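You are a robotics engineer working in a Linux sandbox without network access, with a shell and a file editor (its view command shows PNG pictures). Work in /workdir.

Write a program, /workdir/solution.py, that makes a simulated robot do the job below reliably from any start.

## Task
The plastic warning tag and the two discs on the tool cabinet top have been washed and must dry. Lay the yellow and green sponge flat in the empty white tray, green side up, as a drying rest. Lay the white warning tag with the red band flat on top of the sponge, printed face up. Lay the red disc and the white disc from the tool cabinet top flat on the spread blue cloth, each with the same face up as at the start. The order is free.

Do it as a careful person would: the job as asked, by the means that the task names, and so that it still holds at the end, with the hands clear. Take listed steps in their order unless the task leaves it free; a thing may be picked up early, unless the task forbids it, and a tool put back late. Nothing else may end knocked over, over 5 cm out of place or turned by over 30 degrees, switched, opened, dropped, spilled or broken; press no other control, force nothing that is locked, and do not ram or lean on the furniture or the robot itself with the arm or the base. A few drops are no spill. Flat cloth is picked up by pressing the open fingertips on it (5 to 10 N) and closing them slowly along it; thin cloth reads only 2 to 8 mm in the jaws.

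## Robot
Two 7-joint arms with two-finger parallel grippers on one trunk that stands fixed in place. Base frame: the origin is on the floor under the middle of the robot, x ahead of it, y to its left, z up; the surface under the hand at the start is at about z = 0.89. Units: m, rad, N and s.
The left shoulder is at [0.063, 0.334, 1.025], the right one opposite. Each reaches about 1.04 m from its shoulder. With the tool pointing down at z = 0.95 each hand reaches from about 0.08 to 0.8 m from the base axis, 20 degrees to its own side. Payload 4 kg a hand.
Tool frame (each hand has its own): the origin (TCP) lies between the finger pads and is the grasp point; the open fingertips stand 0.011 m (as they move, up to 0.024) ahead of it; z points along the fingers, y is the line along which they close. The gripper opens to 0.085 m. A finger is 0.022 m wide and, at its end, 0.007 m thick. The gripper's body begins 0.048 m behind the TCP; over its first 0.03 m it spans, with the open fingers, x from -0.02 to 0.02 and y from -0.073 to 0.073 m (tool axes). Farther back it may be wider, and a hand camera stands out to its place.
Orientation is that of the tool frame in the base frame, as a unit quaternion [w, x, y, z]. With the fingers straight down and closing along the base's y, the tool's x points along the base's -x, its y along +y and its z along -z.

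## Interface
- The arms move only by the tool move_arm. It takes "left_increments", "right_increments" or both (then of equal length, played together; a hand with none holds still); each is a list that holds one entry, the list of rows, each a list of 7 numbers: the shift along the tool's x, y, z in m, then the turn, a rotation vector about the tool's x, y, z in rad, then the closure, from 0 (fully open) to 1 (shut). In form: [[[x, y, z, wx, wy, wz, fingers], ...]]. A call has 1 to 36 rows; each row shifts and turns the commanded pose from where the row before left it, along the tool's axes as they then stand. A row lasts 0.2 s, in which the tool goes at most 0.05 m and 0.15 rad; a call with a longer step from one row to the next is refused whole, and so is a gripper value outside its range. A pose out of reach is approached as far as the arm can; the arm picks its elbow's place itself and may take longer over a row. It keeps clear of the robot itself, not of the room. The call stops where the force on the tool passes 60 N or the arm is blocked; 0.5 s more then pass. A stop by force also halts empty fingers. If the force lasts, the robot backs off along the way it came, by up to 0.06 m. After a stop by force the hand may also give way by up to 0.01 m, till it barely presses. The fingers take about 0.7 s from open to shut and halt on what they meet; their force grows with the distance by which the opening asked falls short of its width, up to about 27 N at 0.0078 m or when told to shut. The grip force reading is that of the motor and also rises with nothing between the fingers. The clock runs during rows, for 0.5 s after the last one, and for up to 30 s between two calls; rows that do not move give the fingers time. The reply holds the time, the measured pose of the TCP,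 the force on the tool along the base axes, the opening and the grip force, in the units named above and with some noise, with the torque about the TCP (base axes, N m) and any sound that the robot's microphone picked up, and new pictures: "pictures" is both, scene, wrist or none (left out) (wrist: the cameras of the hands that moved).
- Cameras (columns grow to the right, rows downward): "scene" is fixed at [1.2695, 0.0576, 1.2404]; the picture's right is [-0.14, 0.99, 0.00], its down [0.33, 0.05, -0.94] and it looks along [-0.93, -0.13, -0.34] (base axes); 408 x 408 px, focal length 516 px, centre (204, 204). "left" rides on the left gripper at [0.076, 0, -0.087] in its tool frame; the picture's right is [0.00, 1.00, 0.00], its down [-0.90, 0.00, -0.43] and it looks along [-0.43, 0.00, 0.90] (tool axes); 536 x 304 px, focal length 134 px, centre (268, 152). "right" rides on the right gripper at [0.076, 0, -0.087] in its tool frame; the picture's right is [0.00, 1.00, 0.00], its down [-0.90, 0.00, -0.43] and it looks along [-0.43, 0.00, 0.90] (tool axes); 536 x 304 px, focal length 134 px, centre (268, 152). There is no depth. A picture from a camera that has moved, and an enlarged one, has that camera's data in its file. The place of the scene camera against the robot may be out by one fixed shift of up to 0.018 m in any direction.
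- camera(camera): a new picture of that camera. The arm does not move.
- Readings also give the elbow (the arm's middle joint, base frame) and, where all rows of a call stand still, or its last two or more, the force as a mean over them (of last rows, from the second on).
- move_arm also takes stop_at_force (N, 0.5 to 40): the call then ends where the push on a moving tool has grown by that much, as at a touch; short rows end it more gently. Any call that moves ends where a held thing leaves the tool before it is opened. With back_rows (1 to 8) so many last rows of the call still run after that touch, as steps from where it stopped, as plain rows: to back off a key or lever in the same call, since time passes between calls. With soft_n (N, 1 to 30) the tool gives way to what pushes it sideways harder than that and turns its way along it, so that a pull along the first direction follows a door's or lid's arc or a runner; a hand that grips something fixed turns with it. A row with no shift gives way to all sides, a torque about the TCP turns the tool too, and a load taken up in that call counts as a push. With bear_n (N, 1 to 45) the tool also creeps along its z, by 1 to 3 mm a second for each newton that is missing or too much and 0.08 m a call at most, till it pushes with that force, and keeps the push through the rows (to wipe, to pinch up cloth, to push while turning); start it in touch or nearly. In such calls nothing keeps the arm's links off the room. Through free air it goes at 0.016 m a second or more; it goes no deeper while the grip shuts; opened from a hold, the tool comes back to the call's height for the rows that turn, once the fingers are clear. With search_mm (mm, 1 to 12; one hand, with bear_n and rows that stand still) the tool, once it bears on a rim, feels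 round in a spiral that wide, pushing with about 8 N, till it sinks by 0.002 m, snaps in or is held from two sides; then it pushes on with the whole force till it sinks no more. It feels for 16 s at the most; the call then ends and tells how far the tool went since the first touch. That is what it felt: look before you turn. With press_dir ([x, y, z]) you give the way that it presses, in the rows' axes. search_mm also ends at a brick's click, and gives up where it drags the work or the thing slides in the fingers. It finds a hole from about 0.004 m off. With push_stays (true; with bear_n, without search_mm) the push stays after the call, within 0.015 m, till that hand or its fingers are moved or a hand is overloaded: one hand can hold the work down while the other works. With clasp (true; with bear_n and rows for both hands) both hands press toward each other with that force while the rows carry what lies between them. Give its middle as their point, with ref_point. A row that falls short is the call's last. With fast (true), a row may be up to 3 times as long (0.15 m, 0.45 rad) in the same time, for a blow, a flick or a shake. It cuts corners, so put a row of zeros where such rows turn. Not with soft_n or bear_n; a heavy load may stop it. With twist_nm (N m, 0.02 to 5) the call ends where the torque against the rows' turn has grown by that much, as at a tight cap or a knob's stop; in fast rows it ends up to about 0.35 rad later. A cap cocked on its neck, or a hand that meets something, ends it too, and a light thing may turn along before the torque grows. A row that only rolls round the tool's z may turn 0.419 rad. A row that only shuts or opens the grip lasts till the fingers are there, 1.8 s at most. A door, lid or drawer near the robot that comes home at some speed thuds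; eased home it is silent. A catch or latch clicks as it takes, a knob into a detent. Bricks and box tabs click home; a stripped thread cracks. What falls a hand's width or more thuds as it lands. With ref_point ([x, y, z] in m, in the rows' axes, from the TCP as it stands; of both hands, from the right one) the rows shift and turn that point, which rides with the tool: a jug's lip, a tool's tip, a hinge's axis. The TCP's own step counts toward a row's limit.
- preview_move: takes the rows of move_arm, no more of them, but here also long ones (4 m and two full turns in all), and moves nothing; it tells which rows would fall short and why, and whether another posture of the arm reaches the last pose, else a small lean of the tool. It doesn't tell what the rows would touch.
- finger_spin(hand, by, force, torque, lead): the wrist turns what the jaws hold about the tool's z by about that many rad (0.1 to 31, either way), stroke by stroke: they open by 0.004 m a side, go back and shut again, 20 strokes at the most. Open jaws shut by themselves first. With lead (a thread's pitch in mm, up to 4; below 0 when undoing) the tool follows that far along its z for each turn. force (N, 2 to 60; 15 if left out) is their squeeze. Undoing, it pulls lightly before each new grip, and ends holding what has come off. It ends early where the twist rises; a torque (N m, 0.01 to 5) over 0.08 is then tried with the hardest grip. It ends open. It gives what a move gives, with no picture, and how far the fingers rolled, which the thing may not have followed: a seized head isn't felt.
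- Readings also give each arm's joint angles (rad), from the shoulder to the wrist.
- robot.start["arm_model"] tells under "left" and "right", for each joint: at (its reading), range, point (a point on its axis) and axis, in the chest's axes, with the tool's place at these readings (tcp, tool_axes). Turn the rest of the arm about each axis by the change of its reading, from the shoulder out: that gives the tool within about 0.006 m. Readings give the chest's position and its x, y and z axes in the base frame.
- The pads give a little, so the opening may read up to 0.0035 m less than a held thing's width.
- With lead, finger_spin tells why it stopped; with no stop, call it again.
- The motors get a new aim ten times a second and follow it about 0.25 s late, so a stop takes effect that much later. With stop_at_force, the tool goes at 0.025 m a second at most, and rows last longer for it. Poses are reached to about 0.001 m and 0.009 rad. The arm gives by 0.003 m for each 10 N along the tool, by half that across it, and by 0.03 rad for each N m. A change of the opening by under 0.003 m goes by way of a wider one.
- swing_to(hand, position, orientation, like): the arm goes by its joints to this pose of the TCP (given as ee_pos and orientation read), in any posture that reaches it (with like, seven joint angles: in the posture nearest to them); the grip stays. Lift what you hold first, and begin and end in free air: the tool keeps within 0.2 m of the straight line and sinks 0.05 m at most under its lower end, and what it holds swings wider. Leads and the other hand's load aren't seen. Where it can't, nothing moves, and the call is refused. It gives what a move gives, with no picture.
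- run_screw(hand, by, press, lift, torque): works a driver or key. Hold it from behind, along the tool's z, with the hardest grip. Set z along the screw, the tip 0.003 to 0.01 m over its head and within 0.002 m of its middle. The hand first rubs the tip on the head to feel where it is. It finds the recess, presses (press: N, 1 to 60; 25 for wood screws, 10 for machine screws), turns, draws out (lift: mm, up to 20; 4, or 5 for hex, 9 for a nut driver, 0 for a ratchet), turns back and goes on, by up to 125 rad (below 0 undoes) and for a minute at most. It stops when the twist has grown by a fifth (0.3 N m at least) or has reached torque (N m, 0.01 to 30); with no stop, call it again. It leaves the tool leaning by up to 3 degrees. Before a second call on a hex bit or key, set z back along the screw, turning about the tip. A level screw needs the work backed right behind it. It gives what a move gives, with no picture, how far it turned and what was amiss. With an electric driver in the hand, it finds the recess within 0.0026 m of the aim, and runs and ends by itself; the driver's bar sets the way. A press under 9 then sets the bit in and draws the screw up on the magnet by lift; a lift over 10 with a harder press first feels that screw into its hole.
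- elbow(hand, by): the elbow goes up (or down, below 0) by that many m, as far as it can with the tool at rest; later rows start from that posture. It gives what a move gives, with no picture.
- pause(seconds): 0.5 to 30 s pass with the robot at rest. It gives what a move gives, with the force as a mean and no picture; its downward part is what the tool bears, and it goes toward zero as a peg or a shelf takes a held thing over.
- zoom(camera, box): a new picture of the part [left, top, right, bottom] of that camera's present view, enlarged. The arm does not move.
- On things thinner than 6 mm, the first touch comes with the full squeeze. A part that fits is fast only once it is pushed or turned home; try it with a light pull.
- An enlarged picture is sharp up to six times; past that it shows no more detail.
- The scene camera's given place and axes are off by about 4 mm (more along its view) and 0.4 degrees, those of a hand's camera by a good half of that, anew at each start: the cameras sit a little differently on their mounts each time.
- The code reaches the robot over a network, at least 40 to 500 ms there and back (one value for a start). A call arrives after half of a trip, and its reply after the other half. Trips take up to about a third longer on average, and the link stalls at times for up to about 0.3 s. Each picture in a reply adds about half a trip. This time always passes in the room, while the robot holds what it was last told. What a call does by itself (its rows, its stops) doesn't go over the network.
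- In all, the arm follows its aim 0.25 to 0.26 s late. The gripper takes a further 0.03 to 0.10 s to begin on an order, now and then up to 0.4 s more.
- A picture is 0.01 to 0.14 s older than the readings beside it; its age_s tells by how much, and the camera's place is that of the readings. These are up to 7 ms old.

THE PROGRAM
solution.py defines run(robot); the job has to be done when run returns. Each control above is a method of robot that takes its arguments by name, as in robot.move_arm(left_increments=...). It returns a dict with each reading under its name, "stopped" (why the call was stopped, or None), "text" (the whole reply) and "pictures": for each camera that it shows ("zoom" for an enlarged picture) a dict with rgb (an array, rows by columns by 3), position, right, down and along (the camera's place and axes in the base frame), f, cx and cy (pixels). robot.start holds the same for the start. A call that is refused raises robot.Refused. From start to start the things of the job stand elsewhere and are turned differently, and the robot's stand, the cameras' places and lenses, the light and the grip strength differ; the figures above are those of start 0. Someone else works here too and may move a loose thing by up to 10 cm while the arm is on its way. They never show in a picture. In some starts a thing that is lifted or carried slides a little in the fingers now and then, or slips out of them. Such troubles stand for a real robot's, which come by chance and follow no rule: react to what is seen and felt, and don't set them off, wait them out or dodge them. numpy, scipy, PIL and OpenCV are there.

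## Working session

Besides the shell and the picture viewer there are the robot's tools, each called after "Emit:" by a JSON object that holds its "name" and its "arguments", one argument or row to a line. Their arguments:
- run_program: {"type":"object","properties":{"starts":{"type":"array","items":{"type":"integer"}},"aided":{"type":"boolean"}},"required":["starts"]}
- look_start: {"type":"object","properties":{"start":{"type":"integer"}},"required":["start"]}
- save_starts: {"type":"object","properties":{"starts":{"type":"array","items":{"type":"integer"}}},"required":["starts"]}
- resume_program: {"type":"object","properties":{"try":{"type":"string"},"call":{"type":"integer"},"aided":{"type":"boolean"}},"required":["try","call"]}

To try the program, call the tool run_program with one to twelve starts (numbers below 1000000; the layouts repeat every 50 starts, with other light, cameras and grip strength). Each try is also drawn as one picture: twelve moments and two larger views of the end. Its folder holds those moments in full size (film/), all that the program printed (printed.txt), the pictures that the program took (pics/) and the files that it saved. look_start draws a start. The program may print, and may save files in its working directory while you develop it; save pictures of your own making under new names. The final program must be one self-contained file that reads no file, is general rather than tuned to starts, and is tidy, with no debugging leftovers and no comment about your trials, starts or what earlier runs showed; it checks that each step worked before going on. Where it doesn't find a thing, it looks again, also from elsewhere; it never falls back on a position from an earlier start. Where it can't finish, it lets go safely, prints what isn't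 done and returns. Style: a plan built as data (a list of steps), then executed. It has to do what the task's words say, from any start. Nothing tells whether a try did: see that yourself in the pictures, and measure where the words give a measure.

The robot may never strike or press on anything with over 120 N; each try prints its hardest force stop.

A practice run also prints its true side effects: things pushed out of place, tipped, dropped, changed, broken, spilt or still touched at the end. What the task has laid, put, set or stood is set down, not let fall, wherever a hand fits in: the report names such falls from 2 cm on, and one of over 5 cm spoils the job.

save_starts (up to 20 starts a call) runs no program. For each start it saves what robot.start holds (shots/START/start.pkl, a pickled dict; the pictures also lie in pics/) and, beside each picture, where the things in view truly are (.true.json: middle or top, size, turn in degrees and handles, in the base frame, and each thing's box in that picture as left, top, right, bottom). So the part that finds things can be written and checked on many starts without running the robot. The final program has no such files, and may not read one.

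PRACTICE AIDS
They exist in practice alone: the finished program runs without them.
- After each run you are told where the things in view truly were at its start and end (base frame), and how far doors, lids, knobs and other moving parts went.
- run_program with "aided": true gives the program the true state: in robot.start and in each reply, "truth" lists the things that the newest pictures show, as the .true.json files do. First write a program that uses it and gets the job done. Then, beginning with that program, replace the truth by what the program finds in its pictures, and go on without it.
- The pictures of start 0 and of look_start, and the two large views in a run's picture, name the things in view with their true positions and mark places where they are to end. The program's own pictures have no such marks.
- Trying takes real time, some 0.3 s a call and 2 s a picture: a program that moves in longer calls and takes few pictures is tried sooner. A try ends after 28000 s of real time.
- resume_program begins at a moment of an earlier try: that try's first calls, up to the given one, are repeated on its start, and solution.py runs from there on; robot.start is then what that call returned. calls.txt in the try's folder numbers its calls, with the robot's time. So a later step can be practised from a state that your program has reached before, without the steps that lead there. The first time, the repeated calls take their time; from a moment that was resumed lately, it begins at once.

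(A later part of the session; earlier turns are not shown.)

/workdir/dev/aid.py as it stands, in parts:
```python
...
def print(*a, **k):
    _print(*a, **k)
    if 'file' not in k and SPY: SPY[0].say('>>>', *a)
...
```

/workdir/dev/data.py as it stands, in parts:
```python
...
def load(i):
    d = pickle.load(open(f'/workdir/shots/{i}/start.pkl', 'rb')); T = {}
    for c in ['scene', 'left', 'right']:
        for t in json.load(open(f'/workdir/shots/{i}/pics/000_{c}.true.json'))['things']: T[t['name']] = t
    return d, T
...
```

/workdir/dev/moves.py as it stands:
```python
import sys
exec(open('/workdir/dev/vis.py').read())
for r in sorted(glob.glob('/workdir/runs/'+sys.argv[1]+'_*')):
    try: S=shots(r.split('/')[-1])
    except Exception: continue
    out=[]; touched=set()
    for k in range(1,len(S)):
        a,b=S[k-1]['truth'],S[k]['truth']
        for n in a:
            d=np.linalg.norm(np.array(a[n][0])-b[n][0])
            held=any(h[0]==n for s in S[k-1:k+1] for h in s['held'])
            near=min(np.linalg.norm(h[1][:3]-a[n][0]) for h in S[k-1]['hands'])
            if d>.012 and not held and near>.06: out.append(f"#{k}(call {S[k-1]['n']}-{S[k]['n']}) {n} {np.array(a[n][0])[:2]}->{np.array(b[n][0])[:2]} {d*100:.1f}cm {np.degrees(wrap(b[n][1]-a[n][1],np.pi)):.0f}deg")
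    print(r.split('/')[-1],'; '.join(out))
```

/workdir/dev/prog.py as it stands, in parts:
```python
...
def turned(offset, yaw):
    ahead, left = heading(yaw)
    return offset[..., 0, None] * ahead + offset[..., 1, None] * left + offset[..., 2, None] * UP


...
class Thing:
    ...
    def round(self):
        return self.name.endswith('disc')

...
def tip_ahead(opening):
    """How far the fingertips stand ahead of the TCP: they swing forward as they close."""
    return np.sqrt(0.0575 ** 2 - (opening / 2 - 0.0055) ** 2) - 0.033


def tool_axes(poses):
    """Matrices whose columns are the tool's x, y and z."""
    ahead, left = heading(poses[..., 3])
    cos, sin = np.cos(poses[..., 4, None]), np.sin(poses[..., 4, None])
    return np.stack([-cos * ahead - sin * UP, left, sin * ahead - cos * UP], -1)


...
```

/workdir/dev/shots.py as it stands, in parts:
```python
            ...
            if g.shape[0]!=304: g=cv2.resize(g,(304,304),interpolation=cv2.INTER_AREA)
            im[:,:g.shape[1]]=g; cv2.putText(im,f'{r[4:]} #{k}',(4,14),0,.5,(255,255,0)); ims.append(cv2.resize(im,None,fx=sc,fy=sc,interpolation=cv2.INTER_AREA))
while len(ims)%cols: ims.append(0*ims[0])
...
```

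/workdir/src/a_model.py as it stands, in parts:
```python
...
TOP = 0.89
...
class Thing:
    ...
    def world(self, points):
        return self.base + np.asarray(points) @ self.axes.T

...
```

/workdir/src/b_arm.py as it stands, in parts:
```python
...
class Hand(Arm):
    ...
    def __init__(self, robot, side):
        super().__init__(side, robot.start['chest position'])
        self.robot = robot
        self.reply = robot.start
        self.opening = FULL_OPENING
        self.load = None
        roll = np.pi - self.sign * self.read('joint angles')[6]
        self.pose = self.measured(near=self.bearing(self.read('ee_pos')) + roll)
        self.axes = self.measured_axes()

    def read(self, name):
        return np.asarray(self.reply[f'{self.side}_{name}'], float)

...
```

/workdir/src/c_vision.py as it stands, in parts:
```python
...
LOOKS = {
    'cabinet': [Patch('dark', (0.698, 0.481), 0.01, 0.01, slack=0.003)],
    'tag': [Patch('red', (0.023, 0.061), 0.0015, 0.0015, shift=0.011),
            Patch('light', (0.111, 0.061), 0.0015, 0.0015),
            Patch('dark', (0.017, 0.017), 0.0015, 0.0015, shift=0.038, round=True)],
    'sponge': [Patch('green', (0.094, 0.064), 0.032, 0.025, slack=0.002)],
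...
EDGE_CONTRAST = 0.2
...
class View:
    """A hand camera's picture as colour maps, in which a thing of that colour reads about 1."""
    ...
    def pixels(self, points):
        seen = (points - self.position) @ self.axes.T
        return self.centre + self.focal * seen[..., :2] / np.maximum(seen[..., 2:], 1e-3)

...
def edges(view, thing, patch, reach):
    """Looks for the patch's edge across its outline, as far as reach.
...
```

```bash
cd /workdir; cat > dev/vis.py <<'E'
import sys,pickle,glob,time
exec(open('/workdir/src/a_model.py').read()+open('/workdir/src/b_arm.py').read()+open('/workdir/src/c_vision.py').read())
np.set_printoptions(precision=3,suppress=True,linewidth=200)
def shots(run):
    S=pickle.load(open(f'/workdir/runs/{run}/shots.pkl','rb'))
    for s in S:
        if 'pics' in s:
            s['shots']=[(p,*min(s['hands'],key=lambda h:np.linalg.norm(h[1][:3]-p['position']))[1:]) for p in s['pics']]
    return S
def views(s):
    out=[]
    for p,q,o in s['shots']:
        if p['rgb'].ndim<3: p=dict(p,rgb=cv2.imdecode(p['rgb'],1))
        v=View(p,q,o); v.rgb=p['rgb']; out.append(v)
    return out
def things(d): return {n:Thing(n,np.array(b),y,tuple(sl)) for n,(b,y,sl) in d.items()}
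def held(s): return Thing(*s['held'][0]) if s['held'] else None
def truth(s):
    T=things(s['truth'])
    if 'bottle' in T:
        b=T['bottle'].base; T['cabinet']=Thing('cabinet',np.array([b[0]+.16,b[1]-.27,TOP]) if b[0]<.6 else np.array([b[0]-.16,b[1]+.27,TOP]),np.pi/2)
    return T
def draw(v,things,sc=1,col=(255,255,0)):
    im=cv2.resize(v.rgb,None,fx=sc,fy=sc,interpolation=cv2.INTER_CUBIC)
    for c in cv2.findContours(np.uint8(v.free<.5),cv2.RETR_LIST,cv2.CHAIN_APPROX_NONE)[0]: cv2.polylines(im,[np.int32((c+.5)*sc)],True,(255,0,255))
    for t in things:
        for p in LOOKS.get(t.name,[]):
            pts,n,o,c,sl=edges(v,t,p,.003)
            for q,oo,cc,ss in zip(v.pixels(t.world(pts)),o,c,sl): cv2.circle(im,tuple(np.int32((q+.5)*sc)),1,(0,255,0) if abs(oo)<ss and cc>EDGE_CONTRAST else (255,128,0),-1)
    return im
def sheet(ims,cols,out='/workdir/pics/o.png'):
    ims=list(ims)
    while len(ims)%cols: ims.append(0*ims[0])
    cv2.imwrite(out,np.vstack([np.hstack(ims[i:i+cols]) for i in range(0,len(ims),cols)])[...,::-1])
E
cat > dev/see.py <<'E'
exec(open('/workdir/dev/vis.py').read())
# usage: see.py cols scale run:idx,idx ...   (draws what was known after each look)
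cols,sc=int(sys.argv[1]),float(sys.argv[2]); ims=[]
for a in sys.argv[3:]:
    r,ks=a.split(':'); S=shots(r)
    for k in map(int,ks.split(',')):
        for v in views(S[k])[-2:]:
            im=draw(v,things(S[min(k+1,len(S)-1)]['known']).values(),sc); cv2.putText(im,f'{r[4:]} #{k}',(4,14),0,.5,(255,255,0)); ims.append(im)
sheet(ims,cols)
E
cat > dev/lg.sh <<'E'
#!/bin/bash
# lg.sh run pattern before after
grep -E "$2" -B${3:-2} -A${4:-1} /workdir/runs/$1/log.txt | sed -E 's/ +/ /g; s/el \[[^]]*\] q7 [-0-9.]+//; s/\(left hand\): |\(right hand\): //; s/stopped in //; s/the force on the t.*/FORCE/; s/the held thing.*/LEFT/; s/\[ /[/g; s/ t= ?[0-9.]+//; s/roll -?[0-9]+ //'
E
dev/lg.sh 012_start14 "look|>>>" 0 0 | grep -v '^--' | cut -c1-220
```

```text
 6 look#0 x2 1.8s cab[0.587 -0.035 0.89 ]89 clo[-2 -6 0]-0 red[-1 -5 0]-0 spo[0 -5 0]0 tag[0 -6 0]1 tra[-2 -5 0]-0 whi[-1 -6 0]-0
 10 look#1 x4 1.8s bot[8 2 0]10 cab[0.589 -0.028 0.89 ]90 clo[1 2 0]-0 red[-1 -4 0]-0 spo[0 -4 0]0 tag[0 2 0]0 tra[0 1 0]0 whi[-1 -5 0]-0
 13 look#2 x1 0.1s red[3 5 0]-0 spo[4 5 0]0 tra[3 6 0]0 whi[3 4 0]-0
 15 look#3 x1 0.1s red[3 4 0]-0 whi[3 3 0]-0
 23 look#4 x1 0.1s clo[3 1 0]-0 red[5 2 0]-0
 30 look#5 x1 0.2s clo[5 3 0]-1 red[4 2 -1]-0
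 32 look#6 x1 0.2s spo[7 6 0]0 tag[8 6 0]0 whi[5 2 0]-0
 34 look#7 x1 0.1s whi[5 2 0]-0
 42 look#8 x1 0.1s clo[7 9 0]1 red[5 1 -1]-0 whi[3 2 -1]-0
 49 look#9 x1 0.1s clo[6 7 0]0 red[4 1 -1]-0 whi[5 3 -1]-0
 52 look#10 x1 0.3s red[3 -3 -1]-0 spo[4 0 0]0 tag[3 2 0]0 whi[3 -1 -1]-0
 54 look#11 x1 0.2s red[3 -2 -1]-0 spo[4 0 0]0 tag[3 2 0]0 whi[3 -1 -1]-0
 61 look#12 x1 0.2s red[4 -4 -1]-0 spo[4 -11 12]1/[-1. -10.]t0 tag[5 4 0]0 whi[5 -2 -1]-0
 64 look#13 x1 0.4s tra[4 0 0]-0
 67 look#14 x1 0.3s spo[9 -14 5]4/[9. -32.]t0 tra[4 0 0]-0
 70 look#15 x1 0.3s spo[6 -14 3]4/[-3. -31.]t0 tra[4 0 0]-0
 77 look#16 x1 0.2s spo[3 0 -1]-0 tra[4 -1 0]-0
 80 look#17 x1 0.2s tag[1 -4 0]0
 82 look#18 x1 0.2s tag[1 -3 0]0
 90 look#19 x1 0.6s clo[-1 9 0]1 spo[-1 9 -1]-1 tra[-1 4 0]-1
 91 look#20 x1 0.4s tag[3 0 0]-0
>>> setback: the left hand row 7 LEFT
 99 look#21 x2 1.8s cab[0.586 -0.035 0.89 ]89 clo[-2 -5 0]-0 red[-3 -6 -1]-0 spo[-3 -4 -1]-0 tag[-1 -7 -16]1/[0. -0.]t16 tra[-2 -5 0]-0 whi[-3 -5 -1]-0
102 look#22 x1 0.7s clo[3 -3 0]-0 tag[2 -3 2]-0/[-15. -2.]t16 tra[3 -3 0]-0
104 look#23 x1 0.5s spo[3 -2 -1]-0 tag[2 -3 1]-0/[-15. -4.]t16 tra[4 -3 0]-0
106 look#24 x1 0.6s spo[2 -2 -1]-0 tag[3 -3 -1]-0/[-15. -2.]t16 tra[3 -3 0]-0
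113 look#25 x1 0.8s clo[4 5 0]0 spo[4 4 -1]2 tra[10 2 0]-3
114 look#26 x1 0.2s tag[8 -4 -4]-0/[-0. -2.]t2 tra[3 -3 0]-0
117 look#27 x1 0.2s tag[7 -3 -4]0/[-0. -2.]t1 tra[3 -4 0]-0
124 look#28 x1 0.2s spo[4 4 -1]1 tag[4 -4 -1]-0 tra[3 -4 0]-0
128 look#29 x2 3.7s cab[0.586 -0.035 0.89 ]89 clo[-2 -5 0]-0 red[-3 -6 -1]-0 spo[25 257 -3]-77/[39. -18.]t0 tag[-2 -5 -1]0 tra[-1 -5 0]-0 whi[-3 -5 -1]-0
>>> setback: no good grasp on the sponge
130 look#30 x2 4.5s cab[0.586 -0.035 0.89 ]89 clo[-2 -5 0]-0 red[-3 -6 -1]-0 spo[26 258 -3]-57/[78. -18.]t0 tag[-1 -5 4]-0/[-2. 1.]t0 tra[-1 -5 0]-0 whi[-3 -5 -1]-0
>>> setback: no good grasp on the sponge
132 look#31 x2 4.5s cab[0.586 -0.035 0.89 ]89 clo[-2 -5 0]-0 red[-3 -6 -1]-0 spo[12 241 15]-58/[20. 0.]t0 tag[-1 -5 4]-0/[-2. 1.]t0 tra[-1 -5 0]-0 whi[-3 -5 -1]-0
>>> setback: no good grasp on the sponge
134 look#32 x2 4.7s cab[0.586 -0.035 0.89 ]89 clo[-2 -5 0]-0 red[-3 -6 -1]-0 spo[22 248 15]-54/[43. 2.]t0 tag[-1 -5 4]-0/[-2. 1.]t0 tra[-1 -5 0]-0 whi[-3 -5 -1]-0
>>> setback: no good grasp on the sponge
136 look#33 x2 5.0s cab[0.586 -0.035 0.89 ]89 clo[-2 -5 0]-0 red[-3 -6 -1]-0 spo[24 257 -2]-74/[41. -15.]t0 tag[-1 -5 4]-0/[-2. 1.]t0 tra[-1 -5 0]-0 whi[-3 -5 -1]-0
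>>> setback: no good grasp on the sponge
138 look#34 x2 5.0s cab[0.586 -0.035 0.89 ]89 clo[-2 -5 0]-0 red[-3 -6 -1]-0 spo[-4 2 -1]1 tag[-1 -5 4]-0/[-2. 1.]t0 tra[-1 -5 0]-0 whi[-3 -5 -1]-0
>>> done: the red disc flat on the cloth
>>> done: the white disc flat on the cloth
>>> done: the sponge flat in the tray, green side up
>>> done: the tag flat on the sponge, printed face up
```

View /workdir/runs/012_start14/film.png

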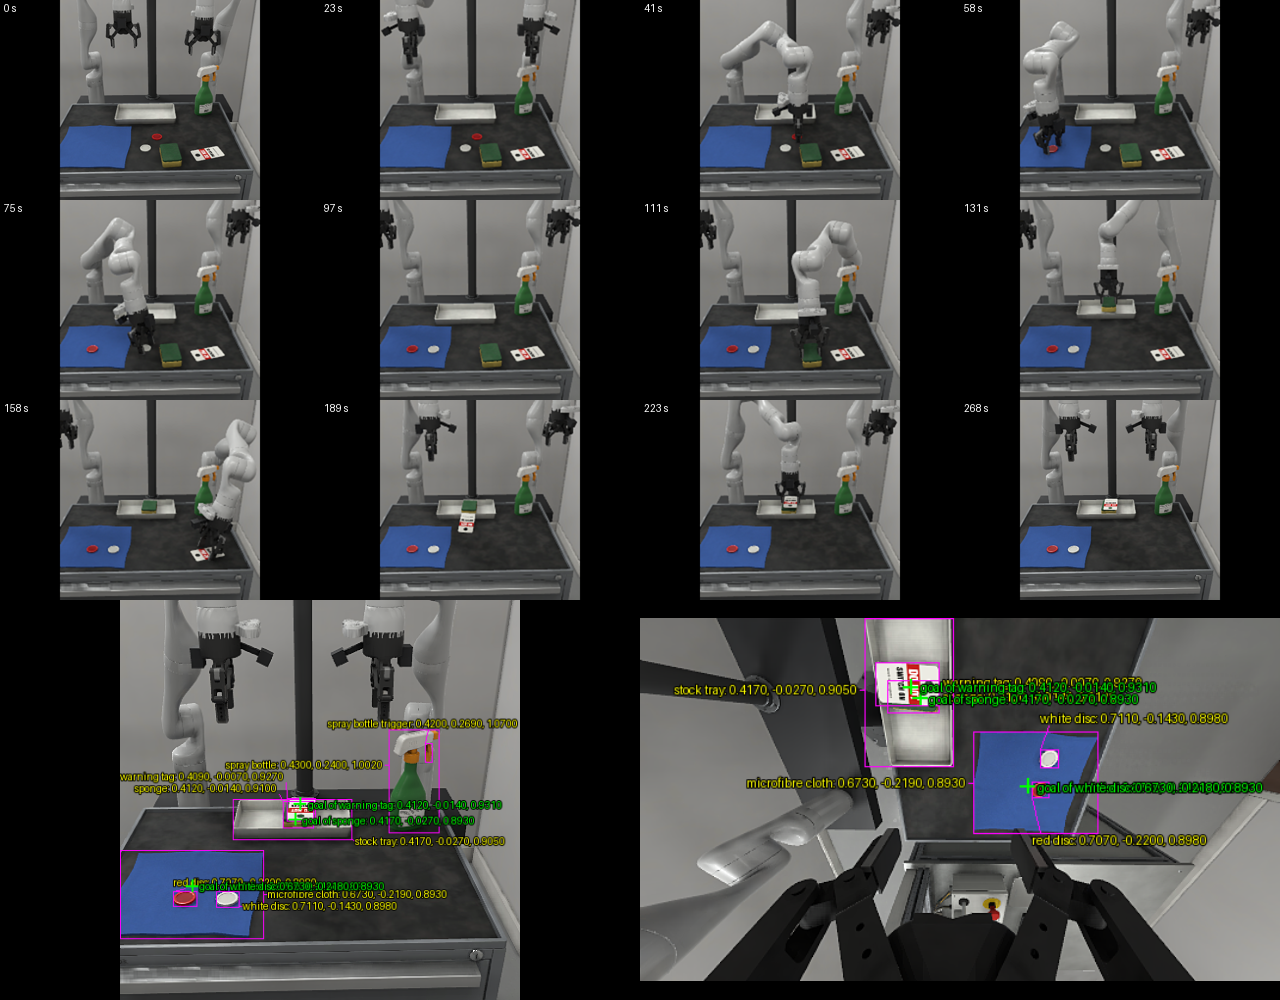

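```bash
cd /workdir && python3 dev/moves.py 012; cat > dev/hist.py <<'E'
exec(open('/workdir/dev/vis.py').read())
for r in sorted(glob.glob('/workdir/runs/'+sys.argv[1]+'_*')):
    S=shots(r.split('/')[-1]); out=[]
    for k in range(1,len(S)):
        for n in sys.argv[2:]:
            a,b=S[k-1]['truth'].get(n),S[k]['truth'].get(n)
            if a and b and np.linalg.norm(np.array(a[0])-b[0])>.0012: out.append(f"{n}#{k}({S[k-1]['n']}-{S[k]['n']}){((np.array(b[0])-a[0])*1e3).round()[:2]}")
    print(r[-11:],*out)
E
python3 dev/hist.py 012 tray cloth bottle; dev/lg.sh 012_start14 "look#12" 0 20;  dev/lg.sh 012_start28 "put" 3 1 | tail -32
```

```text
012_start0 #20(call 95-101) tag [0.784 0.096]->[0.746 0.096] 3.8cm 1deg
012_start14 #13(call 61-64) tray [ 0.46 -0.03]->[ 0.416 -0.027] 4.4cm 0deg
012_start28 
012_start32 
012_start6 
012_start8 #24(call 116-128) sponge [0.521 0.283]->[0.523 0.244] 3.9cm -14deg
/012_start0 tray#26(117-124)[ 0. -2.]
012_start14 tray#13(61-64)[-44.   3.]
012_start28 tray#24(100-107)[1. 6.]
012_start32
/012_start6 cloth#9(35-42)[ 1. -1.]
/012_start8 tray#36(169-176)[ 0. -4.]
 61 look#12 x1 0.2s red[4 -4 -1]-0 spo[4 -11 12]1/[-1. -10.]t0 tag[5 4 0]0 whi[5 -2 -1]-0
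 62 carry l n= 3 [0.605 -0.024 0.936 3.148 -0.321] e [0 0 0 0 -2] F [-0.1 0.2 -0.2] w 0.05 g 4.0  
 63 travel<carry l n=11 [0.462 -0.013 0.953 3.133 -0.33 ] e [-1 -1 1 -1 -3] F [-0.9 -0.4 0.8] w 0.05 g 4.9  
 64 look#13 x1 0.4s tra[4 0 0]-0
 65 carry l n= 3 [0.463 -0.013 0.953 3.131 -0.33 ] e [0 0 0 -1 0] F [-0.3 -0.1 1. ] w 0.05 g 4.8  
 66 travel<carry l n= 4 [0.421 -0.014 0.952 3.131 -0.33 ] e [1 1 -1 2 -3] F [-0.3 -0.9 -0.5] w 0.05 g 4.9  
 67 look#14 x1 0.3s spo[9 -14 5]4/[9. -32.]t0 tra[4 0 0]-0
 68 carry l n= 3 [0.421 -0.015 0.952 3.131 -0.327] e [0 -1 0 0 2] F [0.2 0.1 -0.1] w 0.05 g 4.8  
 69 travel<carry l n= 4 [0.422 -0.014 0.963 3.063 -0.116] e [0 -1 1 -2 3] F [0.5 0.5 -0.3] w 0.05 g 4.2  
 70 look#15 x1 0.3s spo[6 -14 3]4/[-3. -31.]t0 tra[4 0 0]-0
 71 carry l n= 3 [0.422 -0.014 0.963 3.063 -0.116] e [0 0 0 0 0] F [-0.2 -0.4 -0.2] w 0.05 g 4.6  
 72 put l n= 1 [0.422 -0.014 0.963 3.063 -0.116] e [0 0 0 3 1] F [0.6 0.8 0.1] w 0.05 g 4.4  
 73 put l n= 8 [0.422 -0.014 0.933 3.063 -0.118] e [0 0 0 3 -1] F [-1.1 0.1 0.3] w 0.05 g 5.1  
 74 feel_down<put l n=15 [0.422 -0.015 0.929 3.063 -0.118] e [0 -1 11 3 -1] F [-0.3 0.2 1.6] w 0.05 g 5.1  row 6 FORCE
 75 let_go<put l n= 3 [0.422 -0.015 0.929 3.063 -0.118] e [0 -1 0 3 -1] F [-0.1 0.2 0.3] w 0.0713 g 0.1  
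 76 let_go<put l n= 4 [0.423 -0.014 0.989 3.063 -0.118] e [1 0 0 3 -1] F [-0.7 0.7 0.4] w 0.0713 g 0.2  
 77 look#16 x1 0.2s spo[3 0 -1]-0 tra[4 -1 0]-0
 78 travel<park r n= 2 [0.33 -0.38 1.19 2.743 -0.002] e [0 1 0 2 -2] F [-0.4 -0.8 -0.7] w 0.054 g 0.0  
 79 travel<approach l n=12 [0.742 0.199 0.966 1.836 -0.304] e [1 1 0 0 -7] F [-0.1 -0.1 0.6] w 0.0776 g 0.0  
 80 look#17 x1 0.2s tag[1 -4 0]0
 81 approach l n=13 [0.733 0.19 0.918 1.837 -0.293] e [-3 -1 0 1 4] F [-0.6 0.7 -0.6] w 0.0776 g 0.0  
 32 let_go<put r n= 4 [0.62 -0.27 0.977 1.602 0.001] e [0 -1 0 -1 -3] F [-0.4 -0.4 0. ] w 0.0543 g 0.1  
 33 look#6 x1 0.1s clo[-4 1 0]0 red[-4 2 -1]0
--
 47 travel<carry r n= 6 [0.696 -0.259 0.929 1.305 0.124] e [2 1 1 -3 -1] F [0.3 0.1 -0.6] w 0.0401 g 21.4  
 48 look#10 x1 0.1s red[-5 3 -1]0 whi[-2 1 0]-0
 49 carry r n= 3 [0.695 -0.259 0.93 1.304 0.124] e [-1 0 1 -1 0] F [0.2 -0. -0.1] w 0.0401 g 21.5  
 50 put r n= 1 [0.693 -0.26 0.93 1.313 0.124] e [-1 0 1 4 -1] F [-0.2 -0.6 0.7] w 0.0401 g 21.2  
 51 put r n= 1 [0.693 -0.26 0.926 1.313 0.125] e [-1 0 0 4 0] F [1.2 0.4 0.5] w 0.0401 g 21.3  
 52 feel_down<put r n=15 [0.692 -0.261 0.918 1.313 0.124] e [-2 -1 7 4 -1] F [-0.5 0. 2.3] w 0.0401 g 21.8  row 11 FORCE
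 53 let_go<put r n= 3 [0.692 -0.261 0.918 1.313 0.124] e [-2 -1 0 4 -1] F [-0.1 -0.1 0.4] w 0.0542 g 0.1  
 54 let_go<put r n= 4 [0.691 -0.26 0.979 1.312 0.124] e [-3 -1 1 3 -1] F [-0.5 0.1 -0.3] w 0.0542 g 0.1  
 55 look#11 x1 0.1s clo[-6 4 0]-0 red[-4 2 -1]0 whi[-3 2 -1]0
--
 75 travel<carry l n= 2 [0.39 -0.191 0.971 2.963 -0.067] e [2 -1 -1 0 -7] F [0.4 0.2 0.7] w 0.0494 g 5.1  
 76 look#17 x1 0.2s spo[-2 1 -7]-0 tra[0 0 0]0
 77 carry l n= 3 [0.39 -0.191 0.971 2.963 -0.06 ] e [0 0 0 0 7] F [0.1 -0.2 -0.1] w 0.0494 g 4.9  
 78 put l n= 1 [0.39 -0.191 0.972 2.963 -0.06 ] e [0 -1 1 -1 -1] F [0.1 0.1 -0.5] w 0.0494 g 4.5  
 79 put l n= 8 [0.39 -0.188 0.943 2.963 -0.06 ] e [1 2 0 -1 -1] F [0.1 -0.9 -0.4] w 0.0494 g 5.4  
 80 feel_down<put l n=15 [0.389 -0.189 0.928 2.963 -0.062] e [0 1 1 -1 -3] F [0.6 0.7 1.1] w 0.0495 g 5.2  row 15 FORCE
 81 let_go<put l n= 3 [0.389 -0.189 0.928 2.963 -0.062] e [0 1 0 -1 -3] F [-0. -0. 0.2] w 0.0714 g 0.0  
 82 let_go<put l n= 4 [0.39 -0.19 0.988 2.963 -0.062] e [0 0 0 -1 -3] F [-0.4 0.2 -0.2] w 0.0714 g 0.1  
 83 look#18 x1 0.2s spo[0 0 -1]-0 tra[0 0 0]0
--
 99 travel<carry l n=13 [0.392 -0.189 0.955 2.957 -0.292] e [2 1 -2 1 4] F [0. -0.1 0.1] w 0.0594 g 13.0  
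100 look#23 x1 0.3s clo[-2 0 0]1 tag[1 0 0]0 tra[0 0 0]0
101 carry l n= 3 [0.391 -0.189 0.955 2.955 -0.292] e [0 0 0 -2 0] F [-0.1 -0.1 -0.3] w 0.0594 g 12.9  
102 put l n= 1 [0.391 -0.191 0.955 2.955 -0.292] e [0 -1 1 -5 4] F [0. -0.5 0.7] w 0.0594 g 13.3  
103 put l n= 1 [0.391 -0.191 0.955 2.955 -0.292] e [0 -1 1 -5 4] F [1.4 0. -0.5] w 0.0594 g 13.1  
104 feel_down<put l n=15 [0.39 -0.192 0.947 2.958 -0.299] e [-1 -2 7 -2 -2] F [-0.2 -0.5 0.9] w 0.0594 g 13.5  row 12 FORCE
105 let_go<put l n= 3 [0.39 -0.192 0.947 2.958 -0.299] e [-1 -2 0 -2 -2] F [-0.1 -0. 0.2] w 0.0775 g 0.1  
106 let_go<put l n= 4 [0.389 -0.192 1.006 2.958 -0.299] e [-2 -2 -1 -2 -2] F [-0.5 0.2 0.1] w 0.0775 g 0.1  
107 look#24 x1 0.3s clo[-2 2 0]1 spo[-3 -6 -1]-0 tag[0 0 -1]0 tra[0 0 0]0
```

```bash
cd /workdir && cat > dev/heldstat.py <<'E'
exec(open('/workdir/dev/vis.py').read())
for r in sorted(glob.glob('/workdir/runs/'+sys.argv[1]+'_*')):
    S=shots(r.split('/')[-1]); out=[]; last=None
    for k,s in enumerate(S):
        if not s['held']: last=None; continue
        n=s['held'][0][0]; h=min(s['hands'],key=lambda h:h[1][2]); t=things(s['truth'])[n]
        if np.linalg.norm(s['shots'][0][1]-h[1])>1e-6: continue
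        tip=h[1][:3]+tip_ahead(h[2])*tool_axes(h[1])[:,2]; low=tip[2]-.011*abs(np.sin(h[1][4]))
        d=turned(t.base-tip,-h[1][3])*1e3
        out.append(f"{n[:3] if n!=last else ''}({d[0]:.0f},{d[1]:.0f},{(t.base[2]-low)*1e3:.0f}"+(f" t{np.degrees(t.tilt):.0f}" if t.tilt>.02 else '')+")"); last=n
    print(r[-11:],*out)
E
python3 dev/heldstat.py '01[012]'; python3 dev/see.py 3 1 012_start14:12,14,15,28,29 012_start28:17 012_start32:14,15
```

```text
/010_start1 red(0,0,0) whi(2,0,0) spo(1,1,-13) tag(9,0,-0)
010_start32 red(3,-0,-0) whi(-1,-0,0) tag(10,-0,-0)
010_start38 red(1,0,-0) whi(4,-0,1) spo(1,0,-12) tag(-8,0,-0)
/011_start0 red(4,0,-1) (4,-0,-1) whi(-4,-0,4 t20) (-3,0,4 t20) spo(1,0,-13)
011_start10 red(1,-0,0) whi(4,-0,-0) spo(4,0,-13) tag(-6,0,0)
011_start14 red(0,1,1) whi(4,0,1) spo(8,0,-13) (8,-0,-13) tag(-6,-1,1)
011_start16 red(-1,-0,0) whi(1,0,-0) spo(13,-0,-14) tag(8,-0,-0)
011_start29 red(-0,0,0) whi(8,-0,0) spo(-5,-0,-12) tag(9,0,-1)
011_start32 red(0,0,-0) spo(8,-0,-13) tag(8,0,-0)
011_start39 red(-1,-0,0) whi(-0,-0,0) spo(11,0,-14) tag(7,-0,-0)
/011_start8 red(0,-0,0) spo(1,-1,-15) (0,-0,-16) tag(7,-0,-0)
/012_start0 red(6,-0,0) whi(10,0,0) spo(3,-0,-14) (2,-0,-13) (2,0,-14) tag(10,0,0) (10,0,0)
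012_start14 red(-5,0,0) whi(-10,0,1) spo(11,1,-12) (10,0,-11) (10,-0,-12) (10,0,-12) tag(11,-0,-0) tag(2,0,10 t2) (2,-0,10)
012_start28 red(-0,0,-0) (-1,0,0) whi(-5,-0,0) (-5,0,0) spo(-1,0,-14) (0,-1,-12) (-1,-0,-12) (-0,-0,-13) tag(7,-1,-0) (8,1,0)
012_start32 red(1,1,-0) whi(4,-0,0) (5,0,-0) spo(5,0,-14) (4,-0,-16) tag(7,0,-0) (7,-0,1)
/012_start6 red(0,0,-0) (1,0,0) (1,0,0) (1,-0,-0) (0,0,0) whi(-5,0,-0) spo(-1,0,-14) (-2,0,-12) (-1,-0,-13) tag(6,-0,-0) (6,0,-0)
/012_start8 red(-0,-0,-0) (0,0,-0) (-0,0,-0) whi(7,-0,0) (7,-0,0) spo(-3,0,-12) (-3,1,-11) (-3,1,-11) tag(4,0,-0) (4,0,-0)
```

View /workdir/pics/o.png

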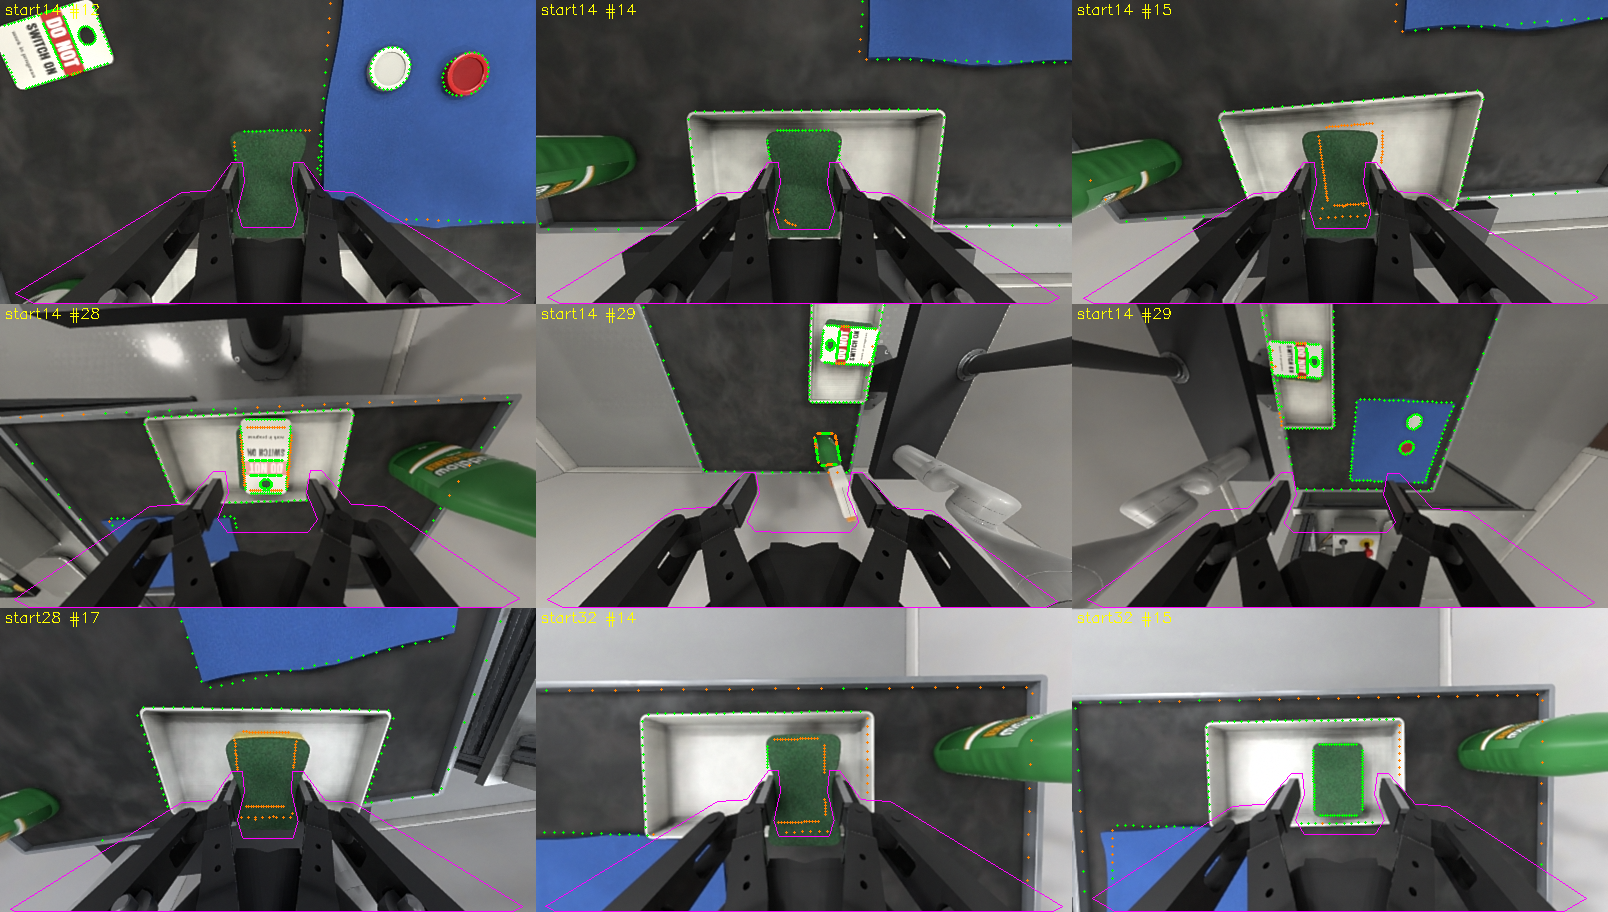

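```bash
cd /workdir && dev/lg.sh 012_start32 "look#1[6-9]" 3 3 | cut -c1-170; dev/lg.sh 012_start8 ">>> setb" 2 9 | grep -E "look|>>>|LEFT" | cut -c1-200;  for r in runs/012*; do grep "look#1 " $r/log.txt | cut -c1-50; done
```

```text
 74 look#15 x1 0.2s spo[-1 0 -1]0 tra[2 4 0]-0
 75 travel<park l n= 2 [0.331 0.381 1.19 4.168 -0.003] e [1 1 0 1 -3] F [-0.2 -0.1 0. ] w 0.054 g 0.1  
 76 travel<approach r n=11 [0.503 -0.212 0.966 4.233 -0.351] e [0 1 -1 -3 -2] F [-0.3 -1.2 -0.3] w 0.0779 g 0.0  
 77 look#16 x1 0.2s tag[0 0 0]1
 78 approach r n=12 [0.505 -0.21 0.918 4.24 -0.349] e [-2 1 0 1 0] F [0.7 -0.1 0.1] w 0.0779 g 0.0  
 79 look#17 x1 0.2s tag[0 0 0]1
 80 pick r n= 1 [0.508 -0.213 0.918 4.237 -0.349] e [1 -1 0 1 0] F [-0.3 0.4 0.3] w 0.0779 g 0.0  
 81 feel_down<pick r n=19 [0.509 -0.213 0.907 4.237 -0.349] e [2 -1 7 1 0] F [-0.6 -0.5 0. ] w 0.0779 g 0.0  row 15 FORCE
 82 pick r n= 2 [0.508 -0.213 0.907 4.24 -0.351] e [1 -1 1 3 -2] F [1.7 -0.3 1.4] w 0.078 g 0.5  
--
 84 pick r n= 3 [0.506 -0.214 0.912 4.243 -0.347] e [0 0 2 6 2] F [-0.4 0.7 3.8] w 0.0597 g 12.8  
 85 pick r n= 4 [0.507 -0.215 0.925 4.243 -0.349] e [1 -1 -1 6 0] F [0.3 -0.2 -0.3] w 0.0597 g 12.4  
 86 travel<carry r n=15 [0.641 -0.011 0.926 3.143 -0.348] e [0 0 0 6 -1] F [0.5 0.4 0.7] w 0.0597 g 12.5  
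 87 look#18 x1 0.6s clo[2 0 0]-0 red[1 0 -1]0 spo[3 -2 -1]-0 tra[1 1 0]0 whi[0 0 -1]-0
 88 look#19 x1 0.3s red[-7 12 -1]0 spo[4 0 -1]-0 tag[0 0 0]1 tra[2 -4 0]0
 89 carry r n= 3 [0.642 -0.011 0.926 3.143 -0.348] e [1 0 0 0 0] F [-0.1 0.3 -0. ] w 0.0597 g 12.5  
 90 travel<carry r n=12 [0.785 -0.013 0.956 3.648 -0.352] e [0 -1 0 -5 -6] F [0.5 -0.3 0.1] w 0.0597 g 11.7  
 91 look#20 x1 0.5s red[-12 9 -1]0 tag[0 0 -1]1 tra[2 7 0]1
 71 travel<carry l n=20 [0.526 0.205 0.936 4.207 -0.006] e [-25 235 0 1076 -6] F [-0.5 -1.7 -0.1] w 0.0474 g 0.1  row 6 LEFT
>>> setback: the left hand row 6 LEFT
 77 look#15 x2 1.6s cab[0.543 -0.028 0.89 ]90 clo[2 1 0]-0 red[3 1 -1]0 spo[3 5 0]-0 tag[3 2 0]-1 tra[2 2 0]0 whi[3 1 -1]0
 80 look#16 x1 0.1s spo[2 4 0]-0
 88 travel<carry l n=21 [0.535 0.21 0.935 1.132 -0.002] e [-16 238 0 1130 -5] F [0. -0.8 0.5] w 0.0478 g 0.0  row 7 LEFT
>>> setback: the left hand row 7 LEFT
 94 look#18 x2 1.6s cab[0.543 -0.027 0.89 ]90 clo[2 1 0]-0 red[3 1 -1]0 spo[2 4 -1]-0 tag[3 3 0]-1 tra[2 2 0]0 whi[3 1 -1]0
 97 look#19 x1 0.1s spo[2 3 -1]-1
105 travel<carry l n=21 [0.54 0.126 0.939 0.754 -0.003] e [-12 154 2 754 -4] F [-0.3 -1.6 -0.6] w 0.0472 g 0.1  row 12 LEFT
>>> setback: the left hand row 12 LEFT
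111 look#21 x2 1.7s cab[0.542 -0.027 0.89 ]90 clo[2 1 0]-0 red[2 1 -1]0 spo[2 5 -1]-1 tag[3 3 0]-1 tra[2 2 0]0 whi[3 1 -1]0
114 look#22 x1 0.1s spo[2 4 -1]-0
122 travel<carry l n=21 [0.543 0.095 0.937 0.59 -0.002] e [-9 123 1 592 0] F [-0.8 0.2 0.7] w 0.0503 g 0.0  row 14 LEFT
>>> setback: the left hand row 14 LEFT
128 look#24 x2 1.7s cab[0.543 -0.027 0.89 ]90 clo[2 0 0]-0 red[2 1 -1]0 spo[4 5 0]-0 tag[3 3 0]-1 tra[2 2 0]-0 whi[3 1 -1]0
131 look#25 x1 0.2s spo[3 3 0]-0 tag[5 1 0]-0
 10 look#1 x4 1.8s  bot[ 6 -6  0]10 cab[ 0.589 -0.
 10 look#1 x4 1.8s  bot[8 2 0]10 cab[ 0.589 -0.028
 10 look#1 x4 1.8s  bot[ 8 -8  0]10 cab[ 0.54  -0.
 10 look#1 x4 1.8s  bot[2 8 0]-102 cab[0.659 0.03 
 10 look#1 x4 1.8s  bot[ 4 -8  0]10 cab[ 0.54  -0.
 12 look#1 x4 1.8s  bot[ 4 -8  0]10 cab[ 0.542 -0.
```

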